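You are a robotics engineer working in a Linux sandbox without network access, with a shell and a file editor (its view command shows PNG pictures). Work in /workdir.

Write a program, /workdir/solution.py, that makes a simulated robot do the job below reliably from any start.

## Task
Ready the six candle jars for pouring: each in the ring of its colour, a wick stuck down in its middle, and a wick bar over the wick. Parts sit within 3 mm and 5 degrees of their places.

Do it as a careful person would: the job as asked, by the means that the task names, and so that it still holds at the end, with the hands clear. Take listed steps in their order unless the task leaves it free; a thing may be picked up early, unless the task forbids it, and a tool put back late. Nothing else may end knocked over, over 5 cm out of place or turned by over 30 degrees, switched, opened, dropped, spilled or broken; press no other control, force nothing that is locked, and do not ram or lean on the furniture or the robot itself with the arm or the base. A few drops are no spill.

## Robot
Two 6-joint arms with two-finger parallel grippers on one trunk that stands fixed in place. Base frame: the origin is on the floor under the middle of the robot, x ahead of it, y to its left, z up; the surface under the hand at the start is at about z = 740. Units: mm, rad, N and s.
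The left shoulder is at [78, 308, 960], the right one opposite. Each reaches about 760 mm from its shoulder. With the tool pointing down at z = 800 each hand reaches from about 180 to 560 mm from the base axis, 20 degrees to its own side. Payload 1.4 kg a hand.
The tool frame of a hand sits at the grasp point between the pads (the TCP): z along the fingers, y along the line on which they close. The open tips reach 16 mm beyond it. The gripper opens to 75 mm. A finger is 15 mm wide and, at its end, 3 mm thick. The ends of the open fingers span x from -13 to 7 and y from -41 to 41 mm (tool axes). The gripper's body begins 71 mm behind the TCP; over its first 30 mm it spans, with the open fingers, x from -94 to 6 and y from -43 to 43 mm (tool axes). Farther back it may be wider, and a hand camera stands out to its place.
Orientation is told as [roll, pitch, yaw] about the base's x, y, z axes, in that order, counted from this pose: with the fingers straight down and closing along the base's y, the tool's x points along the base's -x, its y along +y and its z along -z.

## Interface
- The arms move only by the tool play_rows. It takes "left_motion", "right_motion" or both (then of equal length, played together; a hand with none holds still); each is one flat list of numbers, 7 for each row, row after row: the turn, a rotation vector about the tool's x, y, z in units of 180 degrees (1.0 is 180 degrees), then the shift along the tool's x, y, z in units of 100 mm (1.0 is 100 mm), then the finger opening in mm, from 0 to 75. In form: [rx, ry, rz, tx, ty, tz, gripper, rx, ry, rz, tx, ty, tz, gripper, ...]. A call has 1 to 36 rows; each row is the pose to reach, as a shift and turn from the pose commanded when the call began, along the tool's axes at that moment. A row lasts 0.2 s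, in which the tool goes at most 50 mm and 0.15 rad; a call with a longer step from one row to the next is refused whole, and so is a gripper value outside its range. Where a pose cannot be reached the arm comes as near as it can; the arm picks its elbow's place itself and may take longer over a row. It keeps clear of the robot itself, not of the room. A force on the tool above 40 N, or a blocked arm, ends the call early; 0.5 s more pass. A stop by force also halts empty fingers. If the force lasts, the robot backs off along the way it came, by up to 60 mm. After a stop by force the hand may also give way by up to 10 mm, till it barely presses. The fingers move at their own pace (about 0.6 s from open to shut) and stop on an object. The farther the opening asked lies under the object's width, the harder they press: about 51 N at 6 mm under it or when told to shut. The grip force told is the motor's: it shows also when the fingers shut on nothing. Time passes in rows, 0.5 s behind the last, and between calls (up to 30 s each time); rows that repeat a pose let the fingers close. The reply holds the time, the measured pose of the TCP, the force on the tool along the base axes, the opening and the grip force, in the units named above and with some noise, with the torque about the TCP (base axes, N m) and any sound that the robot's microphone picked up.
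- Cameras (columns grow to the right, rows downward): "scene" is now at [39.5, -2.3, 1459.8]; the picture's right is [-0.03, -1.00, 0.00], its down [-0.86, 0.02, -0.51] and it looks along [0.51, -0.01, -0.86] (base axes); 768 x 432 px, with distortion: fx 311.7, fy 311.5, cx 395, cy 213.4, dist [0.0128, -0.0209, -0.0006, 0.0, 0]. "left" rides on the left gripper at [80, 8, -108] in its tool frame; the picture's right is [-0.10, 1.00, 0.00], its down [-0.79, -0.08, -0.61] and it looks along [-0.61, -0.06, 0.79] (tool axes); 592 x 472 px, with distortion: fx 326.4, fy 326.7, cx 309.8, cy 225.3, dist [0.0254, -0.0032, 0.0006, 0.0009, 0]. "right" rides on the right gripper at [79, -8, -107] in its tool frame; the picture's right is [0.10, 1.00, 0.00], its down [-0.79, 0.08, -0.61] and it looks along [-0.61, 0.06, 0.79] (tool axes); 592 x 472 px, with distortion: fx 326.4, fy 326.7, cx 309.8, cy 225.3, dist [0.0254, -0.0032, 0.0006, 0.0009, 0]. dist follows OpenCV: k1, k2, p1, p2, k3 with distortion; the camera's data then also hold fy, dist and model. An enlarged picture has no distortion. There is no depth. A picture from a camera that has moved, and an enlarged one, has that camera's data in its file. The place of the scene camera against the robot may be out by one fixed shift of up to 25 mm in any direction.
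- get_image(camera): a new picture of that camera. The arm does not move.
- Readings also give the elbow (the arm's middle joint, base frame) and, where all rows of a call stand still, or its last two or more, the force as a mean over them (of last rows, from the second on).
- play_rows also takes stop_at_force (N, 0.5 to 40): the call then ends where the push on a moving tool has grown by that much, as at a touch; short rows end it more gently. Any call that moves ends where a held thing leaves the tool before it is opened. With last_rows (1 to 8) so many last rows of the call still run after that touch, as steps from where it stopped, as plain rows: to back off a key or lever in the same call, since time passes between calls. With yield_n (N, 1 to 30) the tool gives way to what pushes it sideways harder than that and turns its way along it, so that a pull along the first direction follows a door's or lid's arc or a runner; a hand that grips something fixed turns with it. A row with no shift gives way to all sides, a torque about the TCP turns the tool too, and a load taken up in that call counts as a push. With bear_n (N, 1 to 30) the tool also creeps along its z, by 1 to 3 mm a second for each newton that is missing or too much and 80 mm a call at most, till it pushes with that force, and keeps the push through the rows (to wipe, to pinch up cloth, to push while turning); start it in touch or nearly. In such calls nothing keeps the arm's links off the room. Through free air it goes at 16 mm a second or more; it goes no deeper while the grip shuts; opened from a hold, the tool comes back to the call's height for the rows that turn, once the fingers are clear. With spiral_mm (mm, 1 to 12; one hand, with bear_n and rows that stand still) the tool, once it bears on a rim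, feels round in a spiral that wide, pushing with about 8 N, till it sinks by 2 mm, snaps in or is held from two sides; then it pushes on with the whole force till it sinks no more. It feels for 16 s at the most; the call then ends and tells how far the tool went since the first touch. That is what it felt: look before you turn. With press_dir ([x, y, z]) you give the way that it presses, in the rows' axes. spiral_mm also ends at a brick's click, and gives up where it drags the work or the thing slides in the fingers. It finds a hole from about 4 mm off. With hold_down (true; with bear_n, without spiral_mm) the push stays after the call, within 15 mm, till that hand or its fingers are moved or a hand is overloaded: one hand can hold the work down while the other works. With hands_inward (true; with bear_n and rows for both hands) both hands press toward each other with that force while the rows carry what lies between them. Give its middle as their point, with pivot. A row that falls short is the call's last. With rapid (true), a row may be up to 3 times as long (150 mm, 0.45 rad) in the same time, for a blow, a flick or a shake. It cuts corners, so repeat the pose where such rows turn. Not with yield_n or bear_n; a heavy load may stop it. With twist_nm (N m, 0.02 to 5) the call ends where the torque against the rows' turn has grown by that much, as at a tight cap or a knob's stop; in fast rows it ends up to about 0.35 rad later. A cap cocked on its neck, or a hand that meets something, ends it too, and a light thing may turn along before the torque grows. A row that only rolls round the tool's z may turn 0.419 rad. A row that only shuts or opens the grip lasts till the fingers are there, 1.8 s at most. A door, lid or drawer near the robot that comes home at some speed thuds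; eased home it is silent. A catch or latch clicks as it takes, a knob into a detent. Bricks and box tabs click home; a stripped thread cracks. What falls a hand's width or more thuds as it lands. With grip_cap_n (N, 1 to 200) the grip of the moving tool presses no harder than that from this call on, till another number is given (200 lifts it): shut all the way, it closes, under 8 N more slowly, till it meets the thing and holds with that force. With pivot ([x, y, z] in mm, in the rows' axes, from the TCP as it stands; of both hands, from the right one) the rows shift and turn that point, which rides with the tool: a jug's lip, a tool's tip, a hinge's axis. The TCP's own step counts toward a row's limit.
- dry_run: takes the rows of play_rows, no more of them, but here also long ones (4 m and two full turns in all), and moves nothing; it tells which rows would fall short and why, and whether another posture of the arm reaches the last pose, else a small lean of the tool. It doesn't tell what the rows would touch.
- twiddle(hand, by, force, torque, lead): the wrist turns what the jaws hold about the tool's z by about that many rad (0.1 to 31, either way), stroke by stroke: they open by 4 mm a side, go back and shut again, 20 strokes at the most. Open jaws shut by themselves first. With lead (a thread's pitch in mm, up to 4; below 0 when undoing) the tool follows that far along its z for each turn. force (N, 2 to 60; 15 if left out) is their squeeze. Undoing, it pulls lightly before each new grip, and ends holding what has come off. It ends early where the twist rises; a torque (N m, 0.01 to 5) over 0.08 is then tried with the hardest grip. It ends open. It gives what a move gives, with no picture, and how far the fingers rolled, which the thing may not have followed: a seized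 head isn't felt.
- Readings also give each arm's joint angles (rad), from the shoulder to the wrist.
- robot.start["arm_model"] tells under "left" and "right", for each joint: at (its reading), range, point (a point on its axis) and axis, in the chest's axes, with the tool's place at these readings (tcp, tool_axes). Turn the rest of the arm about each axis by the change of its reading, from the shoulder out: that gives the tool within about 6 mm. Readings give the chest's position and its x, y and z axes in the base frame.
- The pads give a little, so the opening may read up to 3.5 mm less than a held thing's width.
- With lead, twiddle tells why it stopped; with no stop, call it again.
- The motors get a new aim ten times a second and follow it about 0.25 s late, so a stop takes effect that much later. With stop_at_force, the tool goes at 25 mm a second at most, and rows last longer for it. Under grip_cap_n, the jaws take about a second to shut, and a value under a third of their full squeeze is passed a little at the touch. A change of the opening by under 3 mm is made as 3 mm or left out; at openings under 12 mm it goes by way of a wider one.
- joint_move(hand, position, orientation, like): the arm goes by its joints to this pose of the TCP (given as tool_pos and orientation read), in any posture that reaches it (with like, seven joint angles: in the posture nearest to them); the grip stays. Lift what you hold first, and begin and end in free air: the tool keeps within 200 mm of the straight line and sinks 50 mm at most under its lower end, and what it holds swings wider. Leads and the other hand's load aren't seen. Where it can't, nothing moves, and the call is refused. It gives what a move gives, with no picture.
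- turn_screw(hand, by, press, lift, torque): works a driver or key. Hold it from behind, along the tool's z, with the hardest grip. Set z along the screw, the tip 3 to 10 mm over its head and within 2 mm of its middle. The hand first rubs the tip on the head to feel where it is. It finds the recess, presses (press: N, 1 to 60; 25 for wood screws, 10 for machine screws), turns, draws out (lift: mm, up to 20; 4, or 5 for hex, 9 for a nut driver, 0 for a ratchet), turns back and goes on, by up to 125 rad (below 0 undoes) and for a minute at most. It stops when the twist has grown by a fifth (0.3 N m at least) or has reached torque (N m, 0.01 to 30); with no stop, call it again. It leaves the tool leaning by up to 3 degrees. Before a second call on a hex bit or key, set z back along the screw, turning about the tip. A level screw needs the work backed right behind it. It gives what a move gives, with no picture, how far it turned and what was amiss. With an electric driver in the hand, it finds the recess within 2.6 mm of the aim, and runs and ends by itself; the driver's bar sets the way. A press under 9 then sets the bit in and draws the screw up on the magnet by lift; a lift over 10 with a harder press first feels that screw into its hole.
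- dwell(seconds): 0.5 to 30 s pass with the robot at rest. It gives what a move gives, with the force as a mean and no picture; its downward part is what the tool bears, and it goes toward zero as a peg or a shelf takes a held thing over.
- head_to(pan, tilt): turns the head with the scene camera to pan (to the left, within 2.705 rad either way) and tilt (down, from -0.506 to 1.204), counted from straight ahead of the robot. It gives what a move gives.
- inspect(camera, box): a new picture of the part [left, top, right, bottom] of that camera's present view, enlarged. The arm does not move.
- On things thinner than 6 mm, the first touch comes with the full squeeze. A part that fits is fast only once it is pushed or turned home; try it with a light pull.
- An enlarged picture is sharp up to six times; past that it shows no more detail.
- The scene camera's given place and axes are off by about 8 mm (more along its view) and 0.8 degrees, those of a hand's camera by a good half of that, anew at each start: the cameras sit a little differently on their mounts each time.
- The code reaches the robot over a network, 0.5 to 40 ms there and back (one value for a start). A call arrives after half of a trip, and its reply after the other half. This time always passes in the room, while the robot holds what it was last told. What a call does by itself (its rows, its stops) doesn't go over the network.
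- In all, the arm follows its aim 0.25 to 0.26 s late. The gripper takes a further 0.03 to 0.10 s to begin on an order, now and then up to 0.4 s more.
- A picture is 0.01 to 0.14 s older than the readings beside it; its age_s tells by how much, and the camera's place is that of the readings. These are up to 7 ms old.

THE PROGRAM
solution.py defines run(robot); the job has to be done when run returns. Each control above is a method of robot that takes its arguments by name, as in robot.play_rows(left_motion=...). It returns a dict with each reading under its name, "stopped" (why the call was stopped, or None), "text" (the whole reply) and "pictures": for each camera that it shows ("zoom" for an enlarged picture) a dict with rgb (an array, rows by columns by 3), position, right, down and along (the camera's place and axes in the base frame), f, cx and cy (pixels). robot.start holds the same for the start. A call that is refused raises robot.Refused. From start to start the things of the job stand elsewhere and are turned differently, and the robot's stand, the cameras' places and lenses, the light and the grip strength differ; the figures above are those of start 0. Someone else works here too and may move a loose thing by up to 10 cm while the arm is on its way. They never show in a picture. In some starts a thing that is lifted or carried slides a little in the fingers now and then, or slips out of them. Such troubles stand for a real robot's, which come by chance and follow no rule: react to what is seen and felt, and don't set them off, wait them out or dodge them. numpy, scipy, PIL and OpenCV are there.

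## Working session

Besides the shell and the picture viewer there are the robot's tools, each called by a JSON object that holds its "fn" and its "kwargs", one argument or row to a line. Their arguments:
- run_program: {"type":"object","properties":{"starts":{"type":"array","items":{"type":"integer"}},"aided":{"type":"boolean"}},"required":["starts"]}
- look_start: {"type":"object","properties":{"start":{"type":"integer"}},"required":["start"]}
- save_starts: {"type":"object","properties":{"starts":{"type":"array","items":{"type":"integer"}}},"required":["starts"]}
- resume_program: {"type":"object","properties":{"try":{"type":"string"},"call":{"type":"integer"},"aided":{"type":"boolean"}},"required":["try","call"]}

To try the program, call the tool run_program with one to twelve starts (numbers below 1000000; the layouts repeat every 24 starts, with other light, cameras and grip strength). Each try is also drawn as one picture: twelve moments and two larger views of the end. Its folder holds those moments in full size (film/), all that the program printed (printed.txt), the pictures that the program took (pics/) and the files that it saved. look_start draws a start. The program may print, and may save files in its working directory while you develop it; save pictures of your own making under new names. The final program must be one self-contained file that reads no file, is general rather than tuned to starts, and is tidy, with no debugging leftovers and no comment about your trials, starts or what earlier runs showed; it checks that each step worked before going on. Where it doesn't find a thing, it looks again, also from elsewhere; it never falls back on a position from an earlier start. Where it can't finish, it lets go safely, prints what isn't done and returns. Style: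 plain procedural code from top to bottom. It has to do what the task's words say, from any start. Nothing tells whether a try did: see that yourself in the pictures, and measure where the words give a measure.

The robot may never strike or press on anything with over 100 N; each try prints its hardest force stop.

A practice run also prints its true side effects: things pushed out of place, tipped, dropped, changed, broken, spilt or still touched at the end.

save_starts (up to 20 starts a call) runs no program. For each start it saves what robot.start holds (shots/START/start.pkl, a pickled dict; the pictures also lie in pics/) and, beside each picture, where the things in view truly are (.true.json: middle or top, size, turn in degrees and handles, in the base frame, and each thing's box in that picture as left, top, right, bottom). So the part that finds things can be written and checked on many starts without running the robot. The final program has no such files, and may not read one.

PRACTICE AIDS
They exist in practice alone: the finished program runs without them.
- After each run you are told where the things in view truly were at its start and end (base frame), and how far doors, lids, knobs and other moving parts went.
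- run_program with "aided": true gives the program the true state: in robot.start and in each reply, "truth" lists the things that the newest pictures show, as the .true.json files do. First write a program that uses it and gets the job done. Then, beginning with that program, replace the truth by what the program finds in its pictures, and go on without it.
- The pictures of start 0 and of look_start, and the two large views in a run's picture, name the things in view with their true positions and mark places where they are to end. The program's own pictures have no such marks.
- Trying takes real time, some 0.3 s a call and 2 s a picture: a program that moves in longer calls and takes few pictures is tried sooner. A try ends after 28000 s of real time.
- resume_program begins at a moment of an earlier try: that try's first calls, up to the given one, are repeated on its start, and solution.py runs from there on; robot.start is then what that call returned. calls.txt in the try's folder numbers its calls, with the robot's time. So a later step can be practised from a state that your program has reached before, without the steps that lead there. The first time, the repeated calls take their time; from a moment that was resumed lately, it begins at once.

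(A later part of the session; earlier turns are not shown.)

```bash
cd /workdir && cat src/c_vision.py
```

```text
# ---------------------------------------------------------------- pictures and edge fitting

def make_view(picture):
    """A picture with its camera, and its edges as double-angle vectors of at most unit length."""
    axes = Rotation.from_matrix(np.array([picture[k] for k in ("right", "down", "along")], float).T).as_matrix()
    rgb = cv2.GaussianBlur(np.asarray(picture["rgb"], np.float32), (0, 0), 0.7)
    gx, gy = (cv2.Scharr(rgb, -1, dx, 1 - dx) / 32 for dx in (1, 0))
    edges = np.dstack([(gx * gx - gy * gy).sum(2), 2 * (gx * gy).sum(2)])
    power = np.hypot(edges[..., 0], edges[..., 1])
    noise = 6 * np.median(power) + 4
    edges /= (cv2.dilate(power, np.ones((3, 3))) + noise)[..., None]
    return SimpleNamespace(
        given=pose(picture["position"], axes), camera=pose(picture["position"], axes), rgb=rgb, edges=edges,
        noise=np.sqrt(noise), masked=np.zeros(power.shape, np.uint8), dist=picture.get("dist"),
        focal=np.array([picture["f"], picture.get("fy") or picture["f"]]), middle=np.array([picture["cx"], picture["cy"]]))


def project(view, points):
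    v = (points - view.camera[:3, 3]) @ view.camera[:3, :3]
    n = v[..., :2] / np.maximum(v[..., 2:], 5.0)
    if view.dist is not None:
        k1, k2, p1, p2 = view.dist[:4]
        x, y = np.clip(n[..., 0], -1.5, 1.5), np.clip(n[..., 1], -1.5, 1.5)
        r2 = x * x + y * y
        n = n * (1 + k1 * r2 + k2 * r2 * r2)[..., None] + np.stack(
            [2 * p1 * x * y + p2 * (r2 + 2 * x * x), p1 * (r2 + 2 * y * y) + 2 * p2 * x * y], -1)
    return n * view.focal + view.middle


def sample(image, pixels):
    """The image at an array of pixel positions; zero outside it."""
    grid = np.asarray(pixels, np.float32)
    values = cv2.remap(image, grid.reshape(-1, grid.shape[-2], 2), None, cv2.INTER_LINEAR)
    return values.reshape(grid.shape[:-1] + image.shape[2:])


def cover(view, pieces, margin=3):
    """Mask of the picture's pixels that these convex pieces cover."""
    mask = np.zeros(view.masked.shape, np.uint8)
    for corners in pieces:
        if ((corners - view.camera[:3, 3]) @ view.camera[:3, 2]).min() > 10:
            hull = cv2.convexHull(np.clip(project(view, corners), -4000, 4000).astype(np.int32))
            cv2.fillConvexPoly(mask, hull, 1)
    return cv2.dilate(mask, np.ones((2 * margin + 1,) * 2, np.uint8))


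def visible_outline(view, kind, T, hidden):
    """The outline in the shape's own axes, without what is off the picture or hidden."""
    points, tangents = outline(kind, apply(inv(T), view.camera[:3, 3]))
    if len(points) == 0:
        return points, tangents
    free = cv2.copyMakeBorder(1 - hidden[4:-4, 4:-4], 4, 4, 4, 4, cv2.BORDER_CONSTANT).astype(np.float32)
    seen = sample(free, project(view, apply(T, points))) > 0.5
    return points[seen], tangents[seen]


def image_outline(view, points, tangents):
    """Pixels and unit normals of an outline."""
    pixels = project(view, points)
    along = unit(project(view, points + 0.3 * tangents) - pixels)
    return pixels, along[..., ::-1] * [1, -1]


def shift_rates(view, points, normals, T, spread):
    """How many pixels each edge point moves across its edge for each column of spread."""
    pixels = project(view, points)
    moves = spread[:3].T[:, None] + np.cross(spread[3:].T[:, None], points - T[:3, 3])
    return (((project(view, points + 1e-3 * moves) - pixels) * normals).sum(-1) * 1e3).T


def search(view, kind, T, spread, hidden):
    """Coarse to fine, the w for which the outline at nudged(T, spread @ w) lies best on edges."""
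    rng, size = np.random.default_rng(0), spread.shape[1]
    local, local_tangents = visible_outline(view, kind, T, np.zeros_like(hidden))
    if len(local) < 12:
        return np.zeros(size)
    keep = rng.permutation(len(local))[:140]
    arms, tangents = local[keep] @ T[:3, :3].T, local_tangents[keep] @ T[:3, :3].T
    rates = shift_rates(view, arms + T[:3, 3], image_outline(view, arms + T[:3, 3], tangents)[1], T, spread)
    metric = rates.T @ rates / len(rates)
    reach = np.sqrt(np.clip(np.linalg.eigvalsh(metric), 0, None))
    blur = 1.0
    while np.prod(np.maximum(1, 2.5 * reach / blur)) > 1500:
        blur *= 1.3
    edges = view.edges * (1 - hidden[..., None])
    w = np.vstack([np.zeros(size), rng.uniform(-2.2, 2.2, (1500, size))])
    while True:
        steps = w @ spread.T
        turns = Rotation.from_rotvec(steps[:, 3:]).as_matrix().transpose(0, 2, 1)
        pixels, n = image_outline(view, arms @ turns + (T[:3, 3] + steps[:, :3])[:, None], tangents @ turns)
        found = sample(cv2.GaussianBlur(edges, (0, 0), blur) * max(1.0, blur / 1.2), pixels)
        score = (found[..., 0] * (n[..., 0] ** 2 - n[..., 1] ** 2) + found[..., 1] * 2 * n[..., 0] * n[..., 1]).mean(1)
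        w = w[np.argsort(0.004 * (w * w).sum(1) - score)[:25]]
        if blur < 0.8:
            return w[0]
        jitter = np.linalg.cholesky(np.linalg.inv(4 * np.eye(size) + metric / blur ** 2))
        w = np.vstack([w, np.repeat(w, 24, axis=0) + rng.normal(0, 0.8, (600, size)) @ jitter.T])
        blur *= 0.65


def edge_offsets(view, pixels, normals, reach):
    """How far along each normal the nearest clear edge lies, in pixels; NaN where there is none."""
    s = np.arange(-reach - 1, reach + 1.01, 0.25)
    line = pixels[:, None] + normals[:, None] * s[:, None]
    colours = sample(view.rgb, line)
    slope = np.linalg.norm(colours[:, 4:] - colours[:, :-4], axis=2)
    s, found = s[2:-2], sample(view.edges, line)[:, 2:-2]
    double = np.c_[normals[:, 0] ** 2 - normals[:, 1] ** 2, 2 * normals[:, 0] * normals[:, 1]]
    aligned = (found * double[:, None]).sum(2) > 0.3
    peak = aligned[:, 2:-2] & (slope[:, 2:-2] >= np.max([slope[:, k:k + len(s) - 4] for k in range(5)], axis=0))
    merit = np.where(peak, np.sqrt(slope[:, 2:-2]) / (1 + (s[2:-2] / reach) ** 2), 0)
    best, rows = merit.argmax(1) + 2, np.arange(len(pixels))
    weight = np.clip(slope - 0.7 * slope[rows, best][:, None], 0, None) * (np.abs(s - s[best][:, None]) < 1.1) + 1e-9
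    return np.where(merit.max(1) > 0, (weight * s).sum(1) / weight.sum(1), np.nan)


def fit(view, kind, T, spread, hidden=None):
    """Fits a shape to the picture's edges, near T.

    The columns of spread are the steps by which it may be off. The result has the pose, the number
    of edge points in view, the share of them that lie on an edge, and the fit's information matrix.
    """
    hidden = view.masked if hidden is None else view.masked | hidden
    w = search(view, kind, T, spread, hidden)
    near = np.clip(0.65 * view.focal[0] / np.linalg.norm((T - view.camera)[:3, 3]), 1.0, 1.6)
    for reach in (3.0, 2.0, 1.5, 1.5, 1.5):
        at = nudged(T, spread @ w)
        local, tangents = visible_outline(view, kind, at, hidden)
        if len(local) < 12:
            return SimpleNamespace(pose=T, count=0, support=0.0, information=np.zeros((6, 6)))
        points = apply(at, local)
        pixels, normals = image_outline(view, points, tangents @ at[:3, :3].T)
        offsets = np.nan_to_num(edge_offsets(view, pixels, normals, reach), nan=99.0)
        weight = (offsets < 9) / (1 + (offsets / (0.4 * reach)) ** 2)
        rates = shift_rates(view, points, normals, at, np.eye(6))
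        information = rates.T @ (rates * weight[:, None])
        pull = spread.T @ rates.T @ (weight * offsets) - w
        w = w + np.linalg.solve(spread.T @ information @ spread + np.eye(len(w)), pull)
    return SimpleNamespace(pose=nudged(T, spread @ w), count=len(local), support=np.mean(np.abs(offsets) < near),
                           information=information)


def leeway(shift, turn=0.0, axes=np.eye(3)):
    """A spread for fit: how far a pose may be off along and about three axes."""
    sizes = np.r_[np.broadcast_to(shift, 3), np.broadcast_to(turn, 3)]
    return (np.kron(np.eye(2), axes) * sizes)[:, sizes > 0]


def scan(view, kind, turns, places):
    """How well a shape's outline lies on the picture's edges, for each of many turns (down) and places (across)."""
    edges, scores = cv2.GaussianBlur(view.edges, (0, 0), 1.2), np.zeros((len(turns), len(places)))
    size = 0.3 * (view.camera[2, 3] - TABLE)
    tiles = np.floor(places[:, 0] / size) * 1000 + np.floor(places[:, 1] / size)
    for tile in np.unique(tiles):
        part = places[tiles == tile]
        for k, R in enumerate(turns):
            T = pose(part.mean(0), R)
            local, tangents = outline(kind, apply(inv(T), view.camera[:3, 3]))
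            skip = max(1, len(local) // 50)
            arms = local[::skip] @ R.T
            n = image_outline(view, arms + T[:3, 3], tangents[::skip] @ R.T)[1]
            double = np.c_[n[:, 0] ** 2 - n[:, 1] ** 2, 2 * n[:, 0] * n[:, 1]].ravel() / len(n)
            found = sample(edges, project(view, part[:, None] + arms))
            scores[k, tiles == tile] = found.reshape(len(part), -1) @ double
    return scores


def grid(low, high, spacing, z):
    x, y = np.meshgrid(np.arange(low[0], high[0], spacing), np.arange(low[1], high[1], spacing))
    return np.c_[x.ravel(), y.ravel(), np.full(x.size, z)]
```

```bash
cd /workdir && cat src/d_arm.py
```

```text
# ---------------------------------------------------------------- the arms
# An arm's calibration holds, in this order: shift and turn of its base, five joint offsets,
# four joints' sag for each N m, shift and turn of its camera.

USUAL_CALIBRATION = np.r_[np.zeros(4), -0.8 * DEG, np.zeros(6), 0.4e-3, 1.0e-3, 6e-3, 23e-3, np.zeros(6)]
CALIBRATION_SCATTER = np.r_[25, 25, 8, 0.5 * DEG, 0.7 * DEG, [1.2 * DEG] * 3, [3 * DEG] * 3,
                            0.4e-3, 0.7e-3, 4e-3, 10e-3, 4, 4, 8, [0.35 * DEG] * 3]
YAW_PLAY = 0.15 * DEG
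FRICTION = np.array([4, 14, 9, 6, 7, 6]) * 1e-3  # how far a sliding joint trails its command
JITTER = np.array([3, 4, 5, 3.5, 2.3, 2.5]) * 1e-3  # how far from its mark a joint comes to rest
USUAL_BIAS = np.array([0, 1, -4, 1, 0, 0]) * 1e-3  # command less reading at which a joint bears no friction
STIFFNESS = np.array([80, 80, 80, 10, 10, 10.0])  # N m / rad
OPEN = 75.0
TCP = np.zeros(3)


class Trouble(Exception):
    """A step did not work out; the scene has to be looked at anew."""


def make_arm(robot, hand):
    arm = SimpleNamespace(robot=robot, hand=hand, calibration=USUAL_CALIBRATION.copy(), sightings=[], slack=0.0,
                          aside=0.0, q=None, command=None, grip=OPEN, bias=None, hold=None, load=0.0)
    take_readings(arm, robot.start)
    return arm


def take_readings(arm, reply):
    """The joint angles are told coarsely; the finely told place of the tool sharpens them."""
    a, side = reply[arm.hand + "_joint angles"], SIDE[arm.hand]
    q = np.array([-side * a[0], a[1], a[3] - np.pi / 2, a[4] - np.pi / 2, side * (a[5] - np.pi / 2), side * a[6]])
    T, origins, axes = chain(arm.hand, q)
    q += np.linalg.pinv(np.cross(axes, T[:3, 3] - origins).T) @ (reply[arm.hand + "_tool_pos"] - T[:3, 3])
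    if arm.q is not None:
        arm.slack = np.clip(arm.slack + q[0] - arm.q[0], -YAW_PLAY, YAW_PLAY)
    arm.q, arm.width, arm.force = q, reply[arm.hand + "_width"], np.array(reply[arm.hand + "_wrist_force"])


def joint_errors(hand, q, calibration, slack):
    return np.r_[-slack, calibration[6:11]] + np.r_[0, calibration[11:15], 0] * gravity_torque(hand, q)


def base_error(hand, calibration):
    return nudged(pose(shoulder(hand)), calibration[:6]) @ pose(-shoulder(hand))


def true_pose(hand, q, calibration, slack):
    return base_error(hand, calibration) @ forward(hand, q + joint_errors(hand, q, calibration, slack))


def tool_pose(arm, q=None):
    """Where the tool truly is at these readings, or now."""
    return true_pose(arm.hand, arm.q if q is None else q, arm.calibration, arm.slack)


def joints_for(arm, T):
    """The readings at which the tool truly is at T."""
    q = inverse(arm.hand, inv(base_error(arm.hand, arm.calibration)) @ T)
    return q - joint_errors(arm.hand, q, arm.calibration, arm.slack) if q[2] > STRAIGHT else np.r_[q[:2], -np.pi, q[3:]]


def nearest_joints(arm, T):
    """The readings for T or, if that lies too far out, for the first pose in reach on the way to the shoulder."""
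    q = joints_for(arm, T)
    while q[2] < Q_MIN[2] + 0.08:
        T = shifted(T, 2 * unit(shoulder(arm.hand) - T[:3, 3]))
        q = joints_for(arm, T)
    return q


def lead_for(arm, q, point, force):
    """How far the soft joints must be commanded ahead for a point of the tool to push upward with a force."""
    T, origins, axes = chain(arm.hand, q)
    return force * np.cross(axes, apply(T, point) - origins)[:, 2] / 1000 / STIFFNESS


def synchronise(arm):
    """Rows count from the last command; this makes that command known by going to where the arm is."""
    arm.command, arm.bias = np.clip(arm.q, Q_MIN + [0, 0, 0.1, 0, 0, 0], Q_MAX), USUAL_BIAS.copy()
    T = forward(arm.hand, arm.command)
    angles = Rotation.from_matrix(T[:3, :3] @ DOWN).as_euler("xyz")
    try:
        take_readings(arm, arm.robot.joint_move(hand=arm.hand, position=T[:3, 3].tolist(), orientation=angles.tolist()))
    except arm.robot.Refused as refusal:
        print("The %s arm stays as it is: %s" % (arm.hand, refusal))


def play(arm, commands):
    """Plays joint commands, one for each row."""
    commands = np.clip(commands, Q_MIN - 0.02, Q_MAX + 0.02)
    for first in range(0, len(commands), 36):
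        start, part, rows = inv(forward(arm.hand, arm.command)), commands[first:first + 36], []
        for q in part:
            T = start @ forward(arm.hand, q)
            rows += [*(rotvec(T[:3, :3]) / np.pi), *(T[:3, 3] / 100), arm.grip]
        try:
            reply = arm.robot.play_rows(**{arm.hand + "_motion": [float(v) for v in rows]})
        except arm.robot.Refused as refusal:
            raise Trouble("a move was refused: %s" % refusal)
        arm.command = part[-1]
        take_readings(arm, reply)
        LOG.append(("play", arm.hand, reply["time_s"], arm.command.copy(), arm.q.copy(), arm.force, arm.width, reply["stopped"], {k:v for k,v in reply.items() if k in ("text","truth")}))  # DEV
        if reply["stopped"] or "out of reach" in reply["text"]:
            synchronise(arm)
            if reply["stopped"] or np.abs(commands[-1] - arm.q).max() > 0.08:
                raise Trouble(reply["stopped"] or "the %s arm fell short" % arm.hand)


def eased(hand, path, pace):
    """Rows along a joint path that start and end softly; pace is the share of the top speed.

    A nearly straight elbow is moved slowly, or else the arm is not where it is read to be for a while.
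    """
    path = np.array(path)
    fine = np.vstack([np.linspace(a, b, 6, endpoint=False) for a, b in zip(path, path[1:])] + [path[-1:]])
    poses = [forward(hand, q) for q in fine]
    steps = np.array([step_to(a, b) for a, b in zip(poses, poses[1:])])
    cost = np.maximum(np.linalg.norm(steps[:, :3], axis=1) / 46, np.linalg.norm(steps[:, 3:], axis=1) / 0.138)
    cost = np.maximum(cost, pace * np.abs(np.diff(12 / np.maximum(elbow_bend(fine), 0.15))))
    along = np.r_[0, np.cumsum(cost + 1e-9)]
    count = int(np.ceil(along[-1] / pace + min(2, 3 * along[-1])))
    speed = np.minimum(1, np.minimum(np.arange(count) + 1, count - np.arange(count)) / 3)
    marks = np.cumsum(speed) / speed.sum() * along[-1]
    return list(np.array([np.interp(marks, along, fine[:, j]) for j in range(6)]).T)


def follow(arm, legs, pace=1.0, free=True):
    """Moves along joint paths. Moving joints are led by their friction, the others are left at ease."""
    rows, command, last, way = [], arm.command, arm.q, np.zeros(6)
    for leg in legs:
        path = [command]
        for q in leg:
            moves = np.abs(q - last) > 1.5e-3
            way, last = np.where(moves, np.sign(q - last), way), np.where(moves, q, last)
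            command = q + arm.bias + way * FRICTION + lead_for(arm, q, TCP, arm.load)
            path.append(command)
        rows += eased(arm.hand, path, pace)
    play(arm, rows)
    if free:
        arm.bias += np.abs(way) * np.clip(0.35 * (last - arm.q), -4e-3, 4e-3)


def straight(arm, A, B):
    """Joint path along the straight line between two tool poses."""
    step = step_to(A, B)
    count = int(max(np.linalg.norm(step[:3]) / 15, np.linalg.norm(step[3:]) / 0.15)) + 1
    return [nearest_joints(arm, nudged(A, step * (k + 1) / count)) for k in range(count)]


def set_grip(arm, width):
    arm.grip = float(width)
    play(arm, [arm.command] * 2)


def point_rates(arm, point):
    """How a point that rides with the tool moves for each joint's turn, one column a joint."""
    T, origins, axes = chain(arm.hand, arm.q + joint_errors(arm.hand, arm.q, arm.calibration, arm.slack))
    return base_error(arm.hand, arm.calibration)[:3, :3] @ np.cross(axes, apply(T, point) - origins).T


def aim(arm, point, goal, tolerance, level=np.inf, tries=8):
    """Sets the wrist so that a point will meet its goal when the arm sinks by its shoulder alone.

    The line on which the fingers close is made level to within the given angle. The joints stick and
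    slip, so as few as need be are moved, and each try ends a little off by chance; the first good one is kept.
    """
    joints, arc, bias = (3, 4) if level == np.inf else (3, 4, 5), point_rates(arm, point)[:, 1], arm.bias.copy()
    gauge = np.c_[np.eye(2), -arc[:2] / arc[2]] / tolerance
    for attempt in range(tries + 1):
        tool, moves = tool_pose(arm), point_rates(arm, point)
        error = np.r_[gauge @ (goal - apply(tool, point)), -tool[2, 1] / level]
        if np.abs(error).max() < 1 + 0.06 * attempt or attempt == tries:
            arm.bias = bias
            return np.abs(error).max()
        rates = np.vstack([gauge @ moves, (point_rates(arm, point + [0, 1, 0]) - moves)[2] / level])
        options = []
        for used in (list(some) for count in (1, 2, 3) for some in combinations(joints, count)):
            change = np.linalg.solve(rates[:, used].T @ rates[:, used] + 200 * np.eye(len(used)), rates[:, used].T @ error)
            miss = np.sum((rates[:, used] @ change - error) ** 2) + np.sum((rates[:, used] * JITTER[used]) ** 2) / 2
            options.append((miss + 200 * change @ change, used, change))
        _, used, change = min(options, key=lambda option: option[0])
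        q = arm.q.copy()
        q[used] += np.sign(change) * np.clip(np.abs(change), 3e-3, 0.08)
        follow(arm, [[q]], 0.4)


def sink(arm, point, z, free=False):
    """Lowers a point to a height by the shoulder alone, the steadiest way that the arm can move."""
    q = arm.q.copy()
    q[1] += (z - apply(tool_pose(arm), point)[2]) / point_rates(arm, point)[2, 1]
    if q[1] > arm.q[1] + 2e-3:
        follow(arm, [[q]], 0.2, free)


def glide(arm, point, goal, free=False):
    """A short straight move of a point, by shoulder and wrist."""
    q, joints = arm.q.copy(), [1, 3, 4]
    q[joints] += np.linalg.solve(point_rates(arm, point)[:, joints], goal - apply(tool_pose(arm), point))
    follow(arm, [[q]], 0.2, free)


def bear_down(arm, point, force):
    """Pushes straight down through a point that rests on something; the joints are to stay where they are."""
    lead = lead_for(arm, arm.q, point, -force)
    pushing = arm.q + arm.bias + lead + np.tanh(lead / FRICTION) * FRICTION * [0, 1, 1, 1, 0, 0]
    play(arm, list(np.linspace(arm.command, pushing, 7)[1:]) + [pushing] * 3)


def parked(arm):
    """The posture in which an arm is clear of the table and out of the scene camera's view."""
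    return np.array([0.25 * SIDE[arm.hand], -0.38, 0.0, -0.15, 0, 0])


def camera_pose(arm, sighting, calibration):
    mount = sighting.mount @ nudged(pose(), calibration[15:])
    return true_pose(arm.hand, sighting.q, calibration, sighting.slack) @ mount


def look(arm):
    """A view from the hand's camera, taken once the arm has settled, with the hand itself masked."""
    take_readings(arm, arm.robot.dwell(seconds=0.5))
    reply = arm.robot.get_image(camera=arm.hand)
    picture = reply["pictures"][arm.hand]
    view = make_view(picture)
    view.sighting = SimpleNamespace(q=arm.q, slack=arm.slack, mount=inv(forward(arm.hand, arm.q)) @ view.given)
    view.camera, view.tool = camera_pose(arm, view.sighting, arm.calibration), tool_pose(arm)
    view.masked = cover(view, [apply(view.tool, piece) for piece in hand_pieces(arm.hand, arm.width)[:3]])
    log_view(view, ("look", arm.hand, pack(picture), vars(view.sighting).copy(), view.camera, view.tool, arm.width, reply.get('truth')))  # DEV
    return view


def calibrate(arm, board):
    """Fits the arm's calibration to all its sightings of the board, and gives each one's misfit."""
    def residuals(x):
        calibration = USUAL_CALIBRATION + x * CALIBRATION_SCATTER
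        seen = [s.weight @ step_to(board, camera_pose(arm, s, calibration) @ s.board) for s in arm.sightings]
        return np.concatenate(seen + [x])

    result = least_squares(residuals, (arm.calibration - USUAL_CALIBRATION) / CALIBRATION_SCATTER, max_nfev=6)
    arm.calibration = USUAL_CALIBRATION + result.x * CALIBRATION_SCATTER
    return np.sqrt(np.mean(result.fun[:6 * len(arm.sightings)].reshape(-1, 6) ** 2, axis=1))


def swivel(view, T, shift, turn):
    """The leeway of a thing in a view whose camera may be shifted and turned."""
    spread = leeway(shift, turn)
    spread[:3, 3:] = np.cross(spread[3:, 3:].T, T[:3, 3] - view.camera[:3, 3]).T
    return spread


def board_viewpoints(arm, board, count, seed):
    """Joint angles, as unlike each other as can be, from which the hand's camera sees the board."""
    rng, found = np.random.default_rng(seed), []
    for _ in range(1500):
        target = apply(board, rng.uniform(-1, 1, 3) * [25, 60, 0])
        yaw = heading(target - shoulder(arm.hand)) + rng.uniform(-85, 85) * DEG
        R = tool_axes(yaw, rng.uniform(0, 50) * DEG, rng.uniform(-12, 12) * DEG)
        T = pose(target - R @ ([80, 0, -107] + rng.uniform(220, 340) * unit(np.array([-0.3, 0, 1]))), R)
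        q = joints_for(arm, T)
        if within_limits(q, 0.12) and elbow_bend(q) > 42 * DEG and 900 < T[2, 3] and T[0, 3] < 600:
            found.append(q)
    found = np.array(found)
    scaled = (found - found.mean(0)) / found.std(0)
    chosen = [np.argmin((scaled ** 2).sum(1))]
    while len(chosen) < count:
        chosen.append(np.argmax(np.linalg.norm(scaled[:, None] - scaled[chosen], axis=2).min(1)))
    return sorted(found[chosen], key=lambda q: q[5])


def sight_board(arm, board):
    """Adds what the hand's camera sees of the board to the arm's calibration."""
    view = look(arm)
    seen = fit(view, "board", board, swivel(view, board, 8.0, (3 if len(arm.sightings) < 2 else 1.5) * DEG))
    if seen.count > 130 and seen.support > 0.75:
        scatter = np.linalg.inv(seen.information) + np.diag([0.3] * 3 + [0.05 * DEG] * 3) ** 2
        view.sighting.board = inv(view.camera) @ seen.pose
        view.sighting.weight = np.linalg.inv(np.linalg.cholesky(scatter))
        arm.sightings.append(view.sighting)
        calibrate(arm, board)


def calibrate_arm(arm, board):
    """Views the board from many sides, till enough of the sightings agree with each other."""
    for seed in (1, 2, 3):
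        for q in board_viewpoints(arm, board, 10, seed):
            follow(arm, [[q]])
            sight_board(arm, board)
        follow(arm, [[parked(arm)]])
        while arm.sightings and calibrate(arm, board).max() > 2.0:
            del arm.sightings[calibrate(arm, board).argmax()]
        note("calibrated", None, arm.hand, calibrate(arm, board))  # DEV
        if len(arm.sightings) >= 7:
            return
    raise Trouble("the %s hand's camera does not make out the board" % arm.hand)
```

```bash
cd /workdir && cat src/e_scene.py
```

```text
# ---------------------------------------------------------------- finding things on the table

KINDS = ("jar", "wick", "bar")
HEIGHT = {"jar": JAR_HEIGHT, "wick": WICK_HEIGHT, "bar": BAR_HEIGHT}
SEAT_HEIGHT = {"jar": -POCKET_DEPTH, "wick": JAR_FLOOR - POCKET_DEPTH, "bar": JAR_HEIGHT - POCKET_DEPTH - BOSS_HEIGHT}
LEAST_SUPPORT = {"jar": 0.5, "wick": 0.55, "bar": 0.6}
LEAST_APART = {"jar": 50.0, "wick": 15.0, "bar": 15.0}
SEAT_LEEWAY = {"jar": ((2, 2, 2), (1.5, 1.5, 0)), "wick": ((0, 2, 0), (0, 0, 0)), "bar": ((2, 2, 1), (1, 1, 5))}
STEADY_LEEWAY = {"jar": ((2, 2, 2), (0.1, 0.1, 0))}
STRAY_LEEWAY = {"jar": ((4, 4, 3), (4, 4, 0)), "wick": ((7, 7, 0), (0, 0, 0)), "bar": ((6, 6, 3), (4, 4, 15))}
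SHIFT_ALLOWED, TURN_ALLOWED = 3.0, 5 * DEG
SEATED_SUPPORT = 0.45
PERCH = 5 * DEG
CAUGHT = 1.4 * DEG  # a jar that leans by more hangs on the edge of its pocket
MOST_LOOKS = 3
MOST_MISSES = 3
TALL = 1100.0


def seat(scene, kind, ring):
    """The pose in which a part is to end; a bar lies along the board's long side."""
    return scene.board @ pose(RINGS[ring] + SEAT_HEIGHT[kind] * EZ, rz(np.pi / 2))


def make_thing(kind, T, ring=None, merit=0.0):
    """A part: the ring that it is at, whether it sits well there (None: in doubt), and the rings that it suits."""
    return SimpleNamespace(kind=kind, pose=T, ring=ring, good=None, stuck=False, rings=range(len(RINGS)), looks=0,
                           merit=merit)


def middle(thing):
    return apply(thing.pose, [0, 0, HEIGHT[thing.kind] / 2])


def floors(scene):
    """What parts can rest on, besides the table."""
    return [column(scene.board, BOARD_TOP, BOARD_HALF)] + [column(T, CARD_TOP, CARD_HALF) for T in scene.cards]


def grounded(scene, places):
    """These places, set down on what lies under them."""
    tops = np.where(plan_distances(floors(scene), places) == 0, np.array(floors(scene))[:, -1:], TABLE)
    return np.c_[places[:, :2], tops.max(0)]


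def scene_view(scene, picture):
    view = make_view(picture)
    view.camera = view.given @ scene.camera_error
    log_view(view, ("scene", pack(picture), view.camera))  # DEV
    return view


def zoom_on(scene, points):
    """An enlarged view from the scene camera that takes in these points."""
    full = np.array(scene.overview.masked.shape[::-1])
    pixels = project(scene.overview, points)
    size = full * np.clip(np.max(np.ptp(pixels, axis=0) / full), 1 / 6, 0.9)
    low = np.clip((pixels.min(0) + pixels.max(0) - size) / 2, 0, full - size - 1)
    box = [int(v) for v in (*low, *(low + size))]
    return scene_view(scene, scene.robot.inspect(camera="scene", box=box)["pictures"]["zoom"])


def tint(scene, colours):
    """Colours without their brightness and the camera's cast: red against green, and yellow against blue."""
    r, g, b = np.moveaxis(np.log(colours + 4) - np.log(scene.grey), -1, 0)
    return np.stack([(r - g) / 1.4, (r + g - 2 * b) / 2.4], -1)


def colours_at(view, points):
    return sample(view.rgb, project(view, points))


def tint_at(scene, view, points):
    return np.median(tint(scene, colours_at(view, points)), axis=0)


def find_board(scene):
    """Finds the board, which fixes the world, and the scene camera's true place against it."""
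    for pan in (0.0, 0.25, -0.25):
        scene.robot.head_to(pan=pan, tilt=0.98)
        scene.camera_error = pose()
        view = scene.overview = scene_view(scene, scene.robot.get_image(camera="scene")["pictures"]["scene"])
        places, turns = grid((350, -400), (700, 400), 4.0, BOARD_TOP), [rz(yaw * DEG) for yaw in (-6, 0, 6)]
        rough = best_matches(view, "board", places, turns, 1)[0]
        rough = fit(view, "board", rough, leeway((4, 4, 10), (0, 0, 4 * DEG))).pose
        scene.board = shifted(rough, (BOARD_TOP - rough[2, 3]) * EZ)
        close = zoom_on(scene, apply(rough, block(BOARD_HALF + 10, 0, 0)))
        seen = fit(close, "board", rough, swivel(close, rough, 5.0, 0.7 * DEG))
        if seen.support > 0.7:
            scene.camera_error = inv(close.given) @ scene.board @ inv(seen.pose) @ close.given
            view.camera, close.camera = view.given @ scene.camera_error, close.given @ scene.camera_error
            table = apply(scene.board, grid((-280, -400), (200, 400), 10.0, TABLE - BOARD_TOP))
            scene.grey = np.median(colours_at(view, table), axis=0)
            band = circle((RING_OUTER + POCKET_RADIUS) / 2, 0, 24)
            scene.ring_tints = np.array([tint_at(scene, close, apply(scene.board, band + ring)) for ring in RINGS])
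            return
    raise Trouble("the board was not found")


def find_poster(scene):
    """The poster, as an obstacle: the foot of the large light patch behind the board."""
    low = scene.board[:2, 3] + [BOARD_HALF[0] + 20, -450]
    places = grid(low, low + [280, 900], 2.0, TABLE)
    light = colours_at(scene.overview, places.reshape(-1, len(np.unique(places[:, 0])), 3)).min(2)
    mask = cv2.morphologyEx(np.uint8(light > np.percentile(light, [25, 95]).mean()), cv2.MORPH_CLOSE, np.ones((3, 3)))
    cv2.drawContours(mask, cv2.findContours(mask, cv2.RETR_EXTERNAL, cv2.CHAIN_APPROX_SIMPLE)[0], -1, 1, -1)
    mask = cv2.morphologyEx(mask, cv2.MORPH_OPEN, cv2.getStructuringElement(cv2.MORPH_ELLIPSE, (15, 15)))
    patches = cv2.findContours(mask, cv2.RETR_EXTERNAL, cv2.CHAIN_APPROX_SIMPLE)[0]
    if not patches:
        return []
    corners = low + 2.0 * cv2.convexHull(max(patches, key=cv2.contourArea))[:, 0] - scene.overview.camera[:2, 3]
    sides = np.roll(corners, 1, axis=0) - corners
    front = sides[np.argmax(np.abs(sides[:, 1]) * (corners[:, 0] < corners[:, 0].min() + 60))]
    axes = pose(scene.overview.camera[:3, 3], rz(wrap(heading(front) - np.pi / 2, np.pi)))
    x, y = (corners @ axes[:2, :2]).T
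    y *= x.min() / x
    return [column(axes @ pose([x.min() + 100, (y.min() + y.max()) / 2, 0]), TALL, (100, np.ptp(y) / 2 + 10))]


def find_card(scene, views):
    """The card on which the wicks stand: where it last was, else anywhere."""
    guesses = scene.cards
    for afresh in (False, True):
        if afresh:
            places = grid((200, -650), (700, 650), 5.0, CARD_TOP)
            shade = tint(scene, colours_at(scene.overview, places))
            places = places[(shade[:, 1] - shade[:, 0] > 0.06) & (plan_distances(floors(scene)[:1], places)[0] > 50)]
            guesses = best_matches(scene.overview, "card", places, [rz(yaw * DEG) for yaw in range(0, 180, 4)], 2)
        for seen in (fit(view, "card", T, leeway((3, 3, 0), (0, 0, 2 * DEG))) for T in guesses for view in views):
            if seen.support * seen.count > 110:
                return [seen.pose]
    return []


def best_matches(view, kind, places, turns, count):
    """The poses, apart from each other, at which a view looks most like this shape."""
    if len(places) == 0:
        return []
    scores = scan(view, kind, turns, places)
    best, found = scores.max(0), []
    for _ in range(count):
        k = best.argmax()
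        found.append(pose(places[k], turns[scores[:, k].argmax()]))
        best[np.linalg.norm(places - places[k], axis=1) < 20] = -1
    return found


def candidates(scene, view, kind):
    """Where upright things of this kind may stand."""
    places = grounded(scene, grid((150, -760), (820, 760), 3.0, 0.0))
    mark = {"jar": [JAR_BORE, 0, JAR_HEIGHT], "wick": [0, 0, 10], "bar": [0, 0, BAR_HEIGHT]}[kind]
    busy = cv2.GaussianBlur(np.hypot(view.edges[..., 0], view.edges[..., 1]), (0, 0), 3)
    busy *= 1 - covering(view, scene.things)
    places = places[np.concatenate([sample(busy, project(view, part + mark)) for part in np.array_split(places, 8)]) > 0.22]
    if scene.poster:
        places = places[plan_distances(scene.poster, places)[0] > 0]
    return best_matches(view, kind, places, [rz(yaw * DEG) for yaw in range(0, 180, 10 if kind == "bar" else 180)], 10)


def covering(view, things):
    return cover(view, [apply(thing.pose, piece) for thing in things for piece in PIECES[thing.kind]], 2)


def in_front(view, things, T):
    """Mask of those things that are nearer to the camera than T, seen from above."""
    def distance(place):
        return np.linalg.norm((place - view.camera)[:2, 3])
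    return covering(view, [thing for thing in things if distance(thing.pose) < distance(T) - 15])


def stands_out(view, T, hidden):
    """Whether a wick at T shows as a line that differs alike from what is on either side of it."""
    points, tangents = straight_edge(10 * EZ, WICK_HEIGHT * EZ)
    points = apply(T, points)
    across = 2.4 * WICK_RADIUS * unit(np.cross(T[:3, 2], T[:3, 3] - view.camera[:3, 3]))
    left, centre, right = (colours_at(view, points + side * across) for side in (-1, 0, 1))
    shown = sample(hidden, project(view, points)) == 0
    return shown.any() and np.mean(((centre - left) * (centre - right)).sum(1)[shown] > view.noise ** 2) > 0.5


def by_tip(view, T, hidden):
    """A wick at T, moved along the line of sight to where the stroke that it draws in the picture ends."""
    rises = np.arange(-12, 7, 0.2)
    points = apply(T, np.outer(WICK_HEIGHT + rises, EZ))
    if sample(1 - (hidden | view.masked), project(view, points)).min() < 1:
        return T
    sight = apply(T, WICK_HEIGHT * EZ) - view.camera[:3, 3]
    across = 2 * WICK_RADIUS * unit(np.cross(EZ, sight))
    left, centre, right = (colours_at(view, points + side * across) for side in (-1, 0, 1))
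    own = np.median(centre[rises < -7], axis=0)
    likeness = np.linalg.norm(centre - (left + right) / 2, axis=1) - np.linalg.norm(centre - own, axis=1)
    slope = min(2.0, np.hypot(sight[0], sight[1]) / abs(sight[2]))
    return shifted(T, rises[np.cumsum(likeness).argmax()] * slope * unit(sight * [1, 1, 0]))


def misses_at(scene, T):
    """How often a hand has found nothing at this place."""
    return sum(np.linalg.norm((T - other)[:3, 3]) < 8 for other in scene.misses)


def recognise(scene, view, kind, T, leniency=0.0, z_leeway=0.0):
    """The loose thing of this kind that the view shows near T, or None."""
    hidden = in_front(view, scene.things, T)
    seen = fit(view, kind, T, leeway((3, 3, z_leeway), (0, 0, 4 * DEG * (kind == "bar"))), hidden)
    thing = make_thing(kind, seen.pose, merit=seen.support ** 2 * np.sqrt(seen.count))
    thing.support = seen.support  # DEV
    if seen.count < 20 or seen.support < LEAST_SUPPORT[kind] - leniency:
        return None
    if kind == "jar":
        shade = tint_at(scene, view, apply(seen.pose, circle((JAR_RADIUS + JAR_BORE) / 2, JAR_HEIGHT, 32)))
        hues = unit(scene.ring_tints)
        thing.rings = np.flatnonzero(hues @ hues[np.argmax(hues @ shade)] > 0.9)
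        return thing if np.linalg.norm(shade) > 0.06 else None
    if kind == "bar":
        shade = tint_at(scene, view, apply(seen.pose, [[x, 0, BAR_HEIGHT] for x in (-30, -20, 20, 30)]))
        return thing if shade[1] - shade[0] > 0.04 and shade[0] > -0.1 else None
    return thing if stands_out(view, seen.pose, hidden | view.masked) else None


def jar_wall(view, T):
    """Mask of what a jar hides of its inside."""
    mouth = cover(view, [apply(T, circle(JAR_BORE - 2, JAR_HEIGHT, 24))], 0)
    return cover(view, [apply(T, PIECES["jar"][0])], 0) & (1 - mouth)


def pocket_edge(view, T):
    """Mask of where the board hides the foot of a seated jar."""
    mouth = cover(view, [apply(T, circle(POCKET_RADIUS, POCKET_DEPTH, 24))], 0)
    return cover(view, [apply(T, circle(POCKET_RADIUS, 0, 24))], 2) & (1 - mouth)


def of_kind(scene, kind):
    return [thing for thing in scene.things if thing.kind == kind]


def seated(scene, kind, ring):
    return next((thing for thing in of_kind(scene, kind) if thing.ring == ring), None)


def stack(scene, ring):
    """The parts that are at a ring, from the lowest up."""
    return list(filter(None, (seated(scene, kind, ring) for kind in KINDS)))


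def perched_bar(view, level, hidden, otherwise):
    """The pose of a bar that has one end of its boss on the jar's rim, if that fits the view better than a level one."""
    fits = [fit(view, "bar", level @ pose(abs(end) * BOSS_HEIGHT / 2 * EZ, ry(end * PERCH)),
                leeway((2, 2, 0.2), (0, 0, 3 * DEG)), hidden) for end in (0, -1, 1)]
    best = max(fits, key=lambda seen: seen.support)
    note("perch", view, *[seen.support for seen in fits])  # DEV
    return best.pose if best.support > fits[0].support + 0.025 else otherwise


def see_seated(scene, view, kind, ring, T, leeways=SEAT_LEEWAY):
    """The pose, near T, in which a view shows a part at its ring, or None.

    The leeway is told along the line of sight, across it and upward: a view hardly shows how far away a wick is.
    """
    shape, bar = kind, seated(scene, "bar", ring)
    hidden = in_front(view, scene.things, T)
    if kind == "jar":
        hidden |= covering(view, [bar] if bar else []) | pocket_edge(view, T)
    elif kind == "wick" and bar:
        shape = "wick end"
    elif kind == "wick":
        hidden |= jar_wall(view, shifted(T, -JAR_FLOOR * EZ))
    shift, turn = leeways[kind]
    sight = rz(heading((T - view.camera)[:3, 3]))
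    seen = fit(view, shape, T, leeway(shift, np.array(turn) * DEG, sight), hidden)
    note("seat", view, shape, T, seen.pose, seen.support, seen.count, ring)  # DEV
    if seen.support < (LEAST_SUPPORT[kind] if leeways is STRAY_LEEWAY else SEATED_SUPPORT):
        return None
    if kind == "jar" and leeways is SEAT_LEEWAY and lean(seen.pose) < CAUGHT:
        return see_seated(scene, view, kind, ring, upright(seen.pose), STEADY_LEEWAY)
    if kind == "wick" and leeways is STRAY_LEEWAY:
        return by_tip(view, seen.pose, hidden)
    if kind == "bar" and leeways is SEAT_LEEWAY:
        return perched_bar(view, shifted(upright(seen.pose), (T - seen.pose)[2, 3] * EZ), hidden, seen.pose)
    return seen.pose


def see_goal(scene, view, kind, ring):
    """The seat for a part as this view shows it, which takes out the camera's error; None if it is not seen."""
    T = seat(scene, kind, ring)
    if kind == "jar":
        hidden = covering(view, [thing for thing in scene.things if thing.ring is not None])
        seen = fit(view, "board", scene.board, swivel(view, scene.board, 0.8, 0.2 * DEG), hidden)
        note("board", view, "board", scene.board, seen.pose, seen.support, seen.count)  # DEV
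        return pose((seen.pose @ inv(scene.board) @ T)[:3, 3], T[:3, :3]) if seen.support > 0.6 else T
    jar = seat(scene, "jar", ring)
    seen = see_seated(scene, view, "jar", ring, seated(scene, "jar", ring).pose, STEADY_LEEWAY)
    if seen is None:
        return None
    return shifted(T, apply(seen, JAR_HEIGHT * EZ) - apply(jar, JAR_HEIGHT * EZ) - goal_shift(scene, kind, ring))


def goal_shift(scene, kind, ring):
    """Wick and bar go halfway between the middle of the ring and that of the jar, which has a little play in it."""
    if kind == "jar":
        return np.zeros(3)
    return (seated(scene, "jar", ring).pose - seat(scene, "jar", ring))[:3, 3] * [0.5, 0.5, 0]


def measure(scene, view, kind, ring, leeways=SEAT_LEEWAY):
    """A seated part's pose in this view and in the world, and its misfit as a share of what the job allows."""
    goal = see_goal(scene, view, kind, ring)
    if goal is None:
        return None
    error = (goal - seat(scene, kind, ring))[:3, 3] - goal_shift(scene, kind, ring)
    known = kind == "wick" and leeways is SEAT_LEEWAY
    seen = see_seated(scene, view, kind, ring, shifted(seated(scene, kind, ring).pose, error) if known else goal, leeways)
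    if seen is None:
        return None
    shift = (seen - goal)[:3, 3]
    turn = wrap(heading(seen[:3, 0]) - heading(goal[:3, 0]), np.pi) if kind == "bar" else 0.0
    note("measure", view, kind, ring, None, shift + goal_shift(scene, kind, ring), turn / DEG, lean(seen) / DEG)  # DEV
    misfit = max(np.linalg.norm(shift * [1, 1, 0.6]) / SHIFT_ALLOWED, np.hypot(lean(seen), turn) / TURN_ALLOWED)
    return SimpleNamespace(shown=seen, pose=shifted(seen, -error), goal=goal, misfit=misfit)


def review_seats(scene, view):
    """Puts in doubt those seated parts that the view does not show well in their places."""
    for ring in range(len(RINGS)):
        for thing in stack(scene, ring):
            seen = measure(scene, view, thing.kind, ring)
            if thing.good and thing.looks < MOST_LOOKS and (seen is None or seen.misfit > 0.8):
                thing.good = None


def in_view(view, kind, T):
    pixels = project(view, apply(T, np.vstack(PIECES[kind])))
    return bool(np.all(pixels > 3) and np.all(pixels < np.array(view.masked.shape[::-1]) - 3))


def is_short(scene, kind):
    """Whether parts of this kind are missing; finds that have failed a hand before do not count."""
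    sure = [thing for thing in of_kind(scene, kind) if thing.ring is not None or not misses_at(scene, thing.pose)]
    return len(sure) < len(RINGS)


def is_wanted(scene, thing):
    """Whether a find is of a kind that is short, and is neither known already nor known to be false."""
    gaps = [np.linalg.norm(middle(thing) - middle(other)) for other in of_kind(scene, thing.kind)]
    return (is_short(scene, thing.kind) and min(gaps, default=np.inf) > LEAST_APART[thing.kind]
            and misses_at(scene, thing.pose) < MOST_MISSES)


def finds(scene, view_poses, kind):
    """The upright things of a kind that these views show near these poses."""
    return [recognise(scene, view, kind, T) for view, poses in view_poses for T in poses if in_view(view, kind, T)]


def ranked(scene, found):
    return sorted(filter(None, found), key=lambda thing: -thing.merit / (1 + misses_at(scene, thing.pose)))


def add_loose(scene, found):
    for thing in ranked(scene, found):
        if is_wanted(scene, thing):
            scene.things.append(thing)


def add_confirmed(scene, found):
    """Adds those finds that a much enlarged view bears out."""
    for rough in ranked(scene, found):
        if is_wanted(scene, rough):
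            view = zoom_on(scene, apply(rough.pose, np.vstack(PIECES[rough.kind])))
            thing = recognise(scene, view, rough.kind, rough.pose, 0.1)
            note("confirm", view, rough.kind, rough.pose, thing and thing.pose, thing and thing.support, rough.support)  # DEV
            add_loose(scene, [thing])


def add_fallen_in(scene, view, kind):
    """Adds the wicks or bars that have come down in or on a seated jar."""
    for ring in range(len(RINGS)):
        if is_short(scene, kind) and kind != "jar" and len(stack(scene, ring)) == KINDS.index(kind):
            seen = measure(scene, view, kind, ring, STRAY_LEEWAY)
            if seen and not misses_at(scene, seen.pose):
                scene.things.append(make_thing(kind, seen.pose, ring))


def zoom_on_table(scene, x, y, half):
    return zoom_on(scene, block(half, TABLE, TABLE + JAR_HEIGHT) + [x, scene.board[1, 3] + y, 0])


def survey(scene):
    """Looks the table over with the scene camera: first where things last were, then everywhere."""
    earlier = [thing for thing in scene.things if thing.ring is None and not misses_at(scene, thing.pose)]
    scene.things = [thing for thing in scene.things if thing.ring is not None]
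    close = zoom_on(scene, apply(scene.board, block(BOARD_HALF, 0, 85)))
    review_seats(scene, close)
    views = [zoom_on_table(scene, 510, y, (300, 290)) for y in (250, -230)]
    scene.cards = find_card(scene, views)
    for kind in KINDS:
        places = [thing.pose for thing in earlier if thing.kind == kind]
        add_loose(scene, finds(scene, [(view, places) for view in views], kind))
        add_fallen_in(scene, close, kind)
        if is_short(scene, kind):
            add_confirmed(scene, finds(scene, [(view, candidates(scene, view, kind)) for view in views], kind))
```

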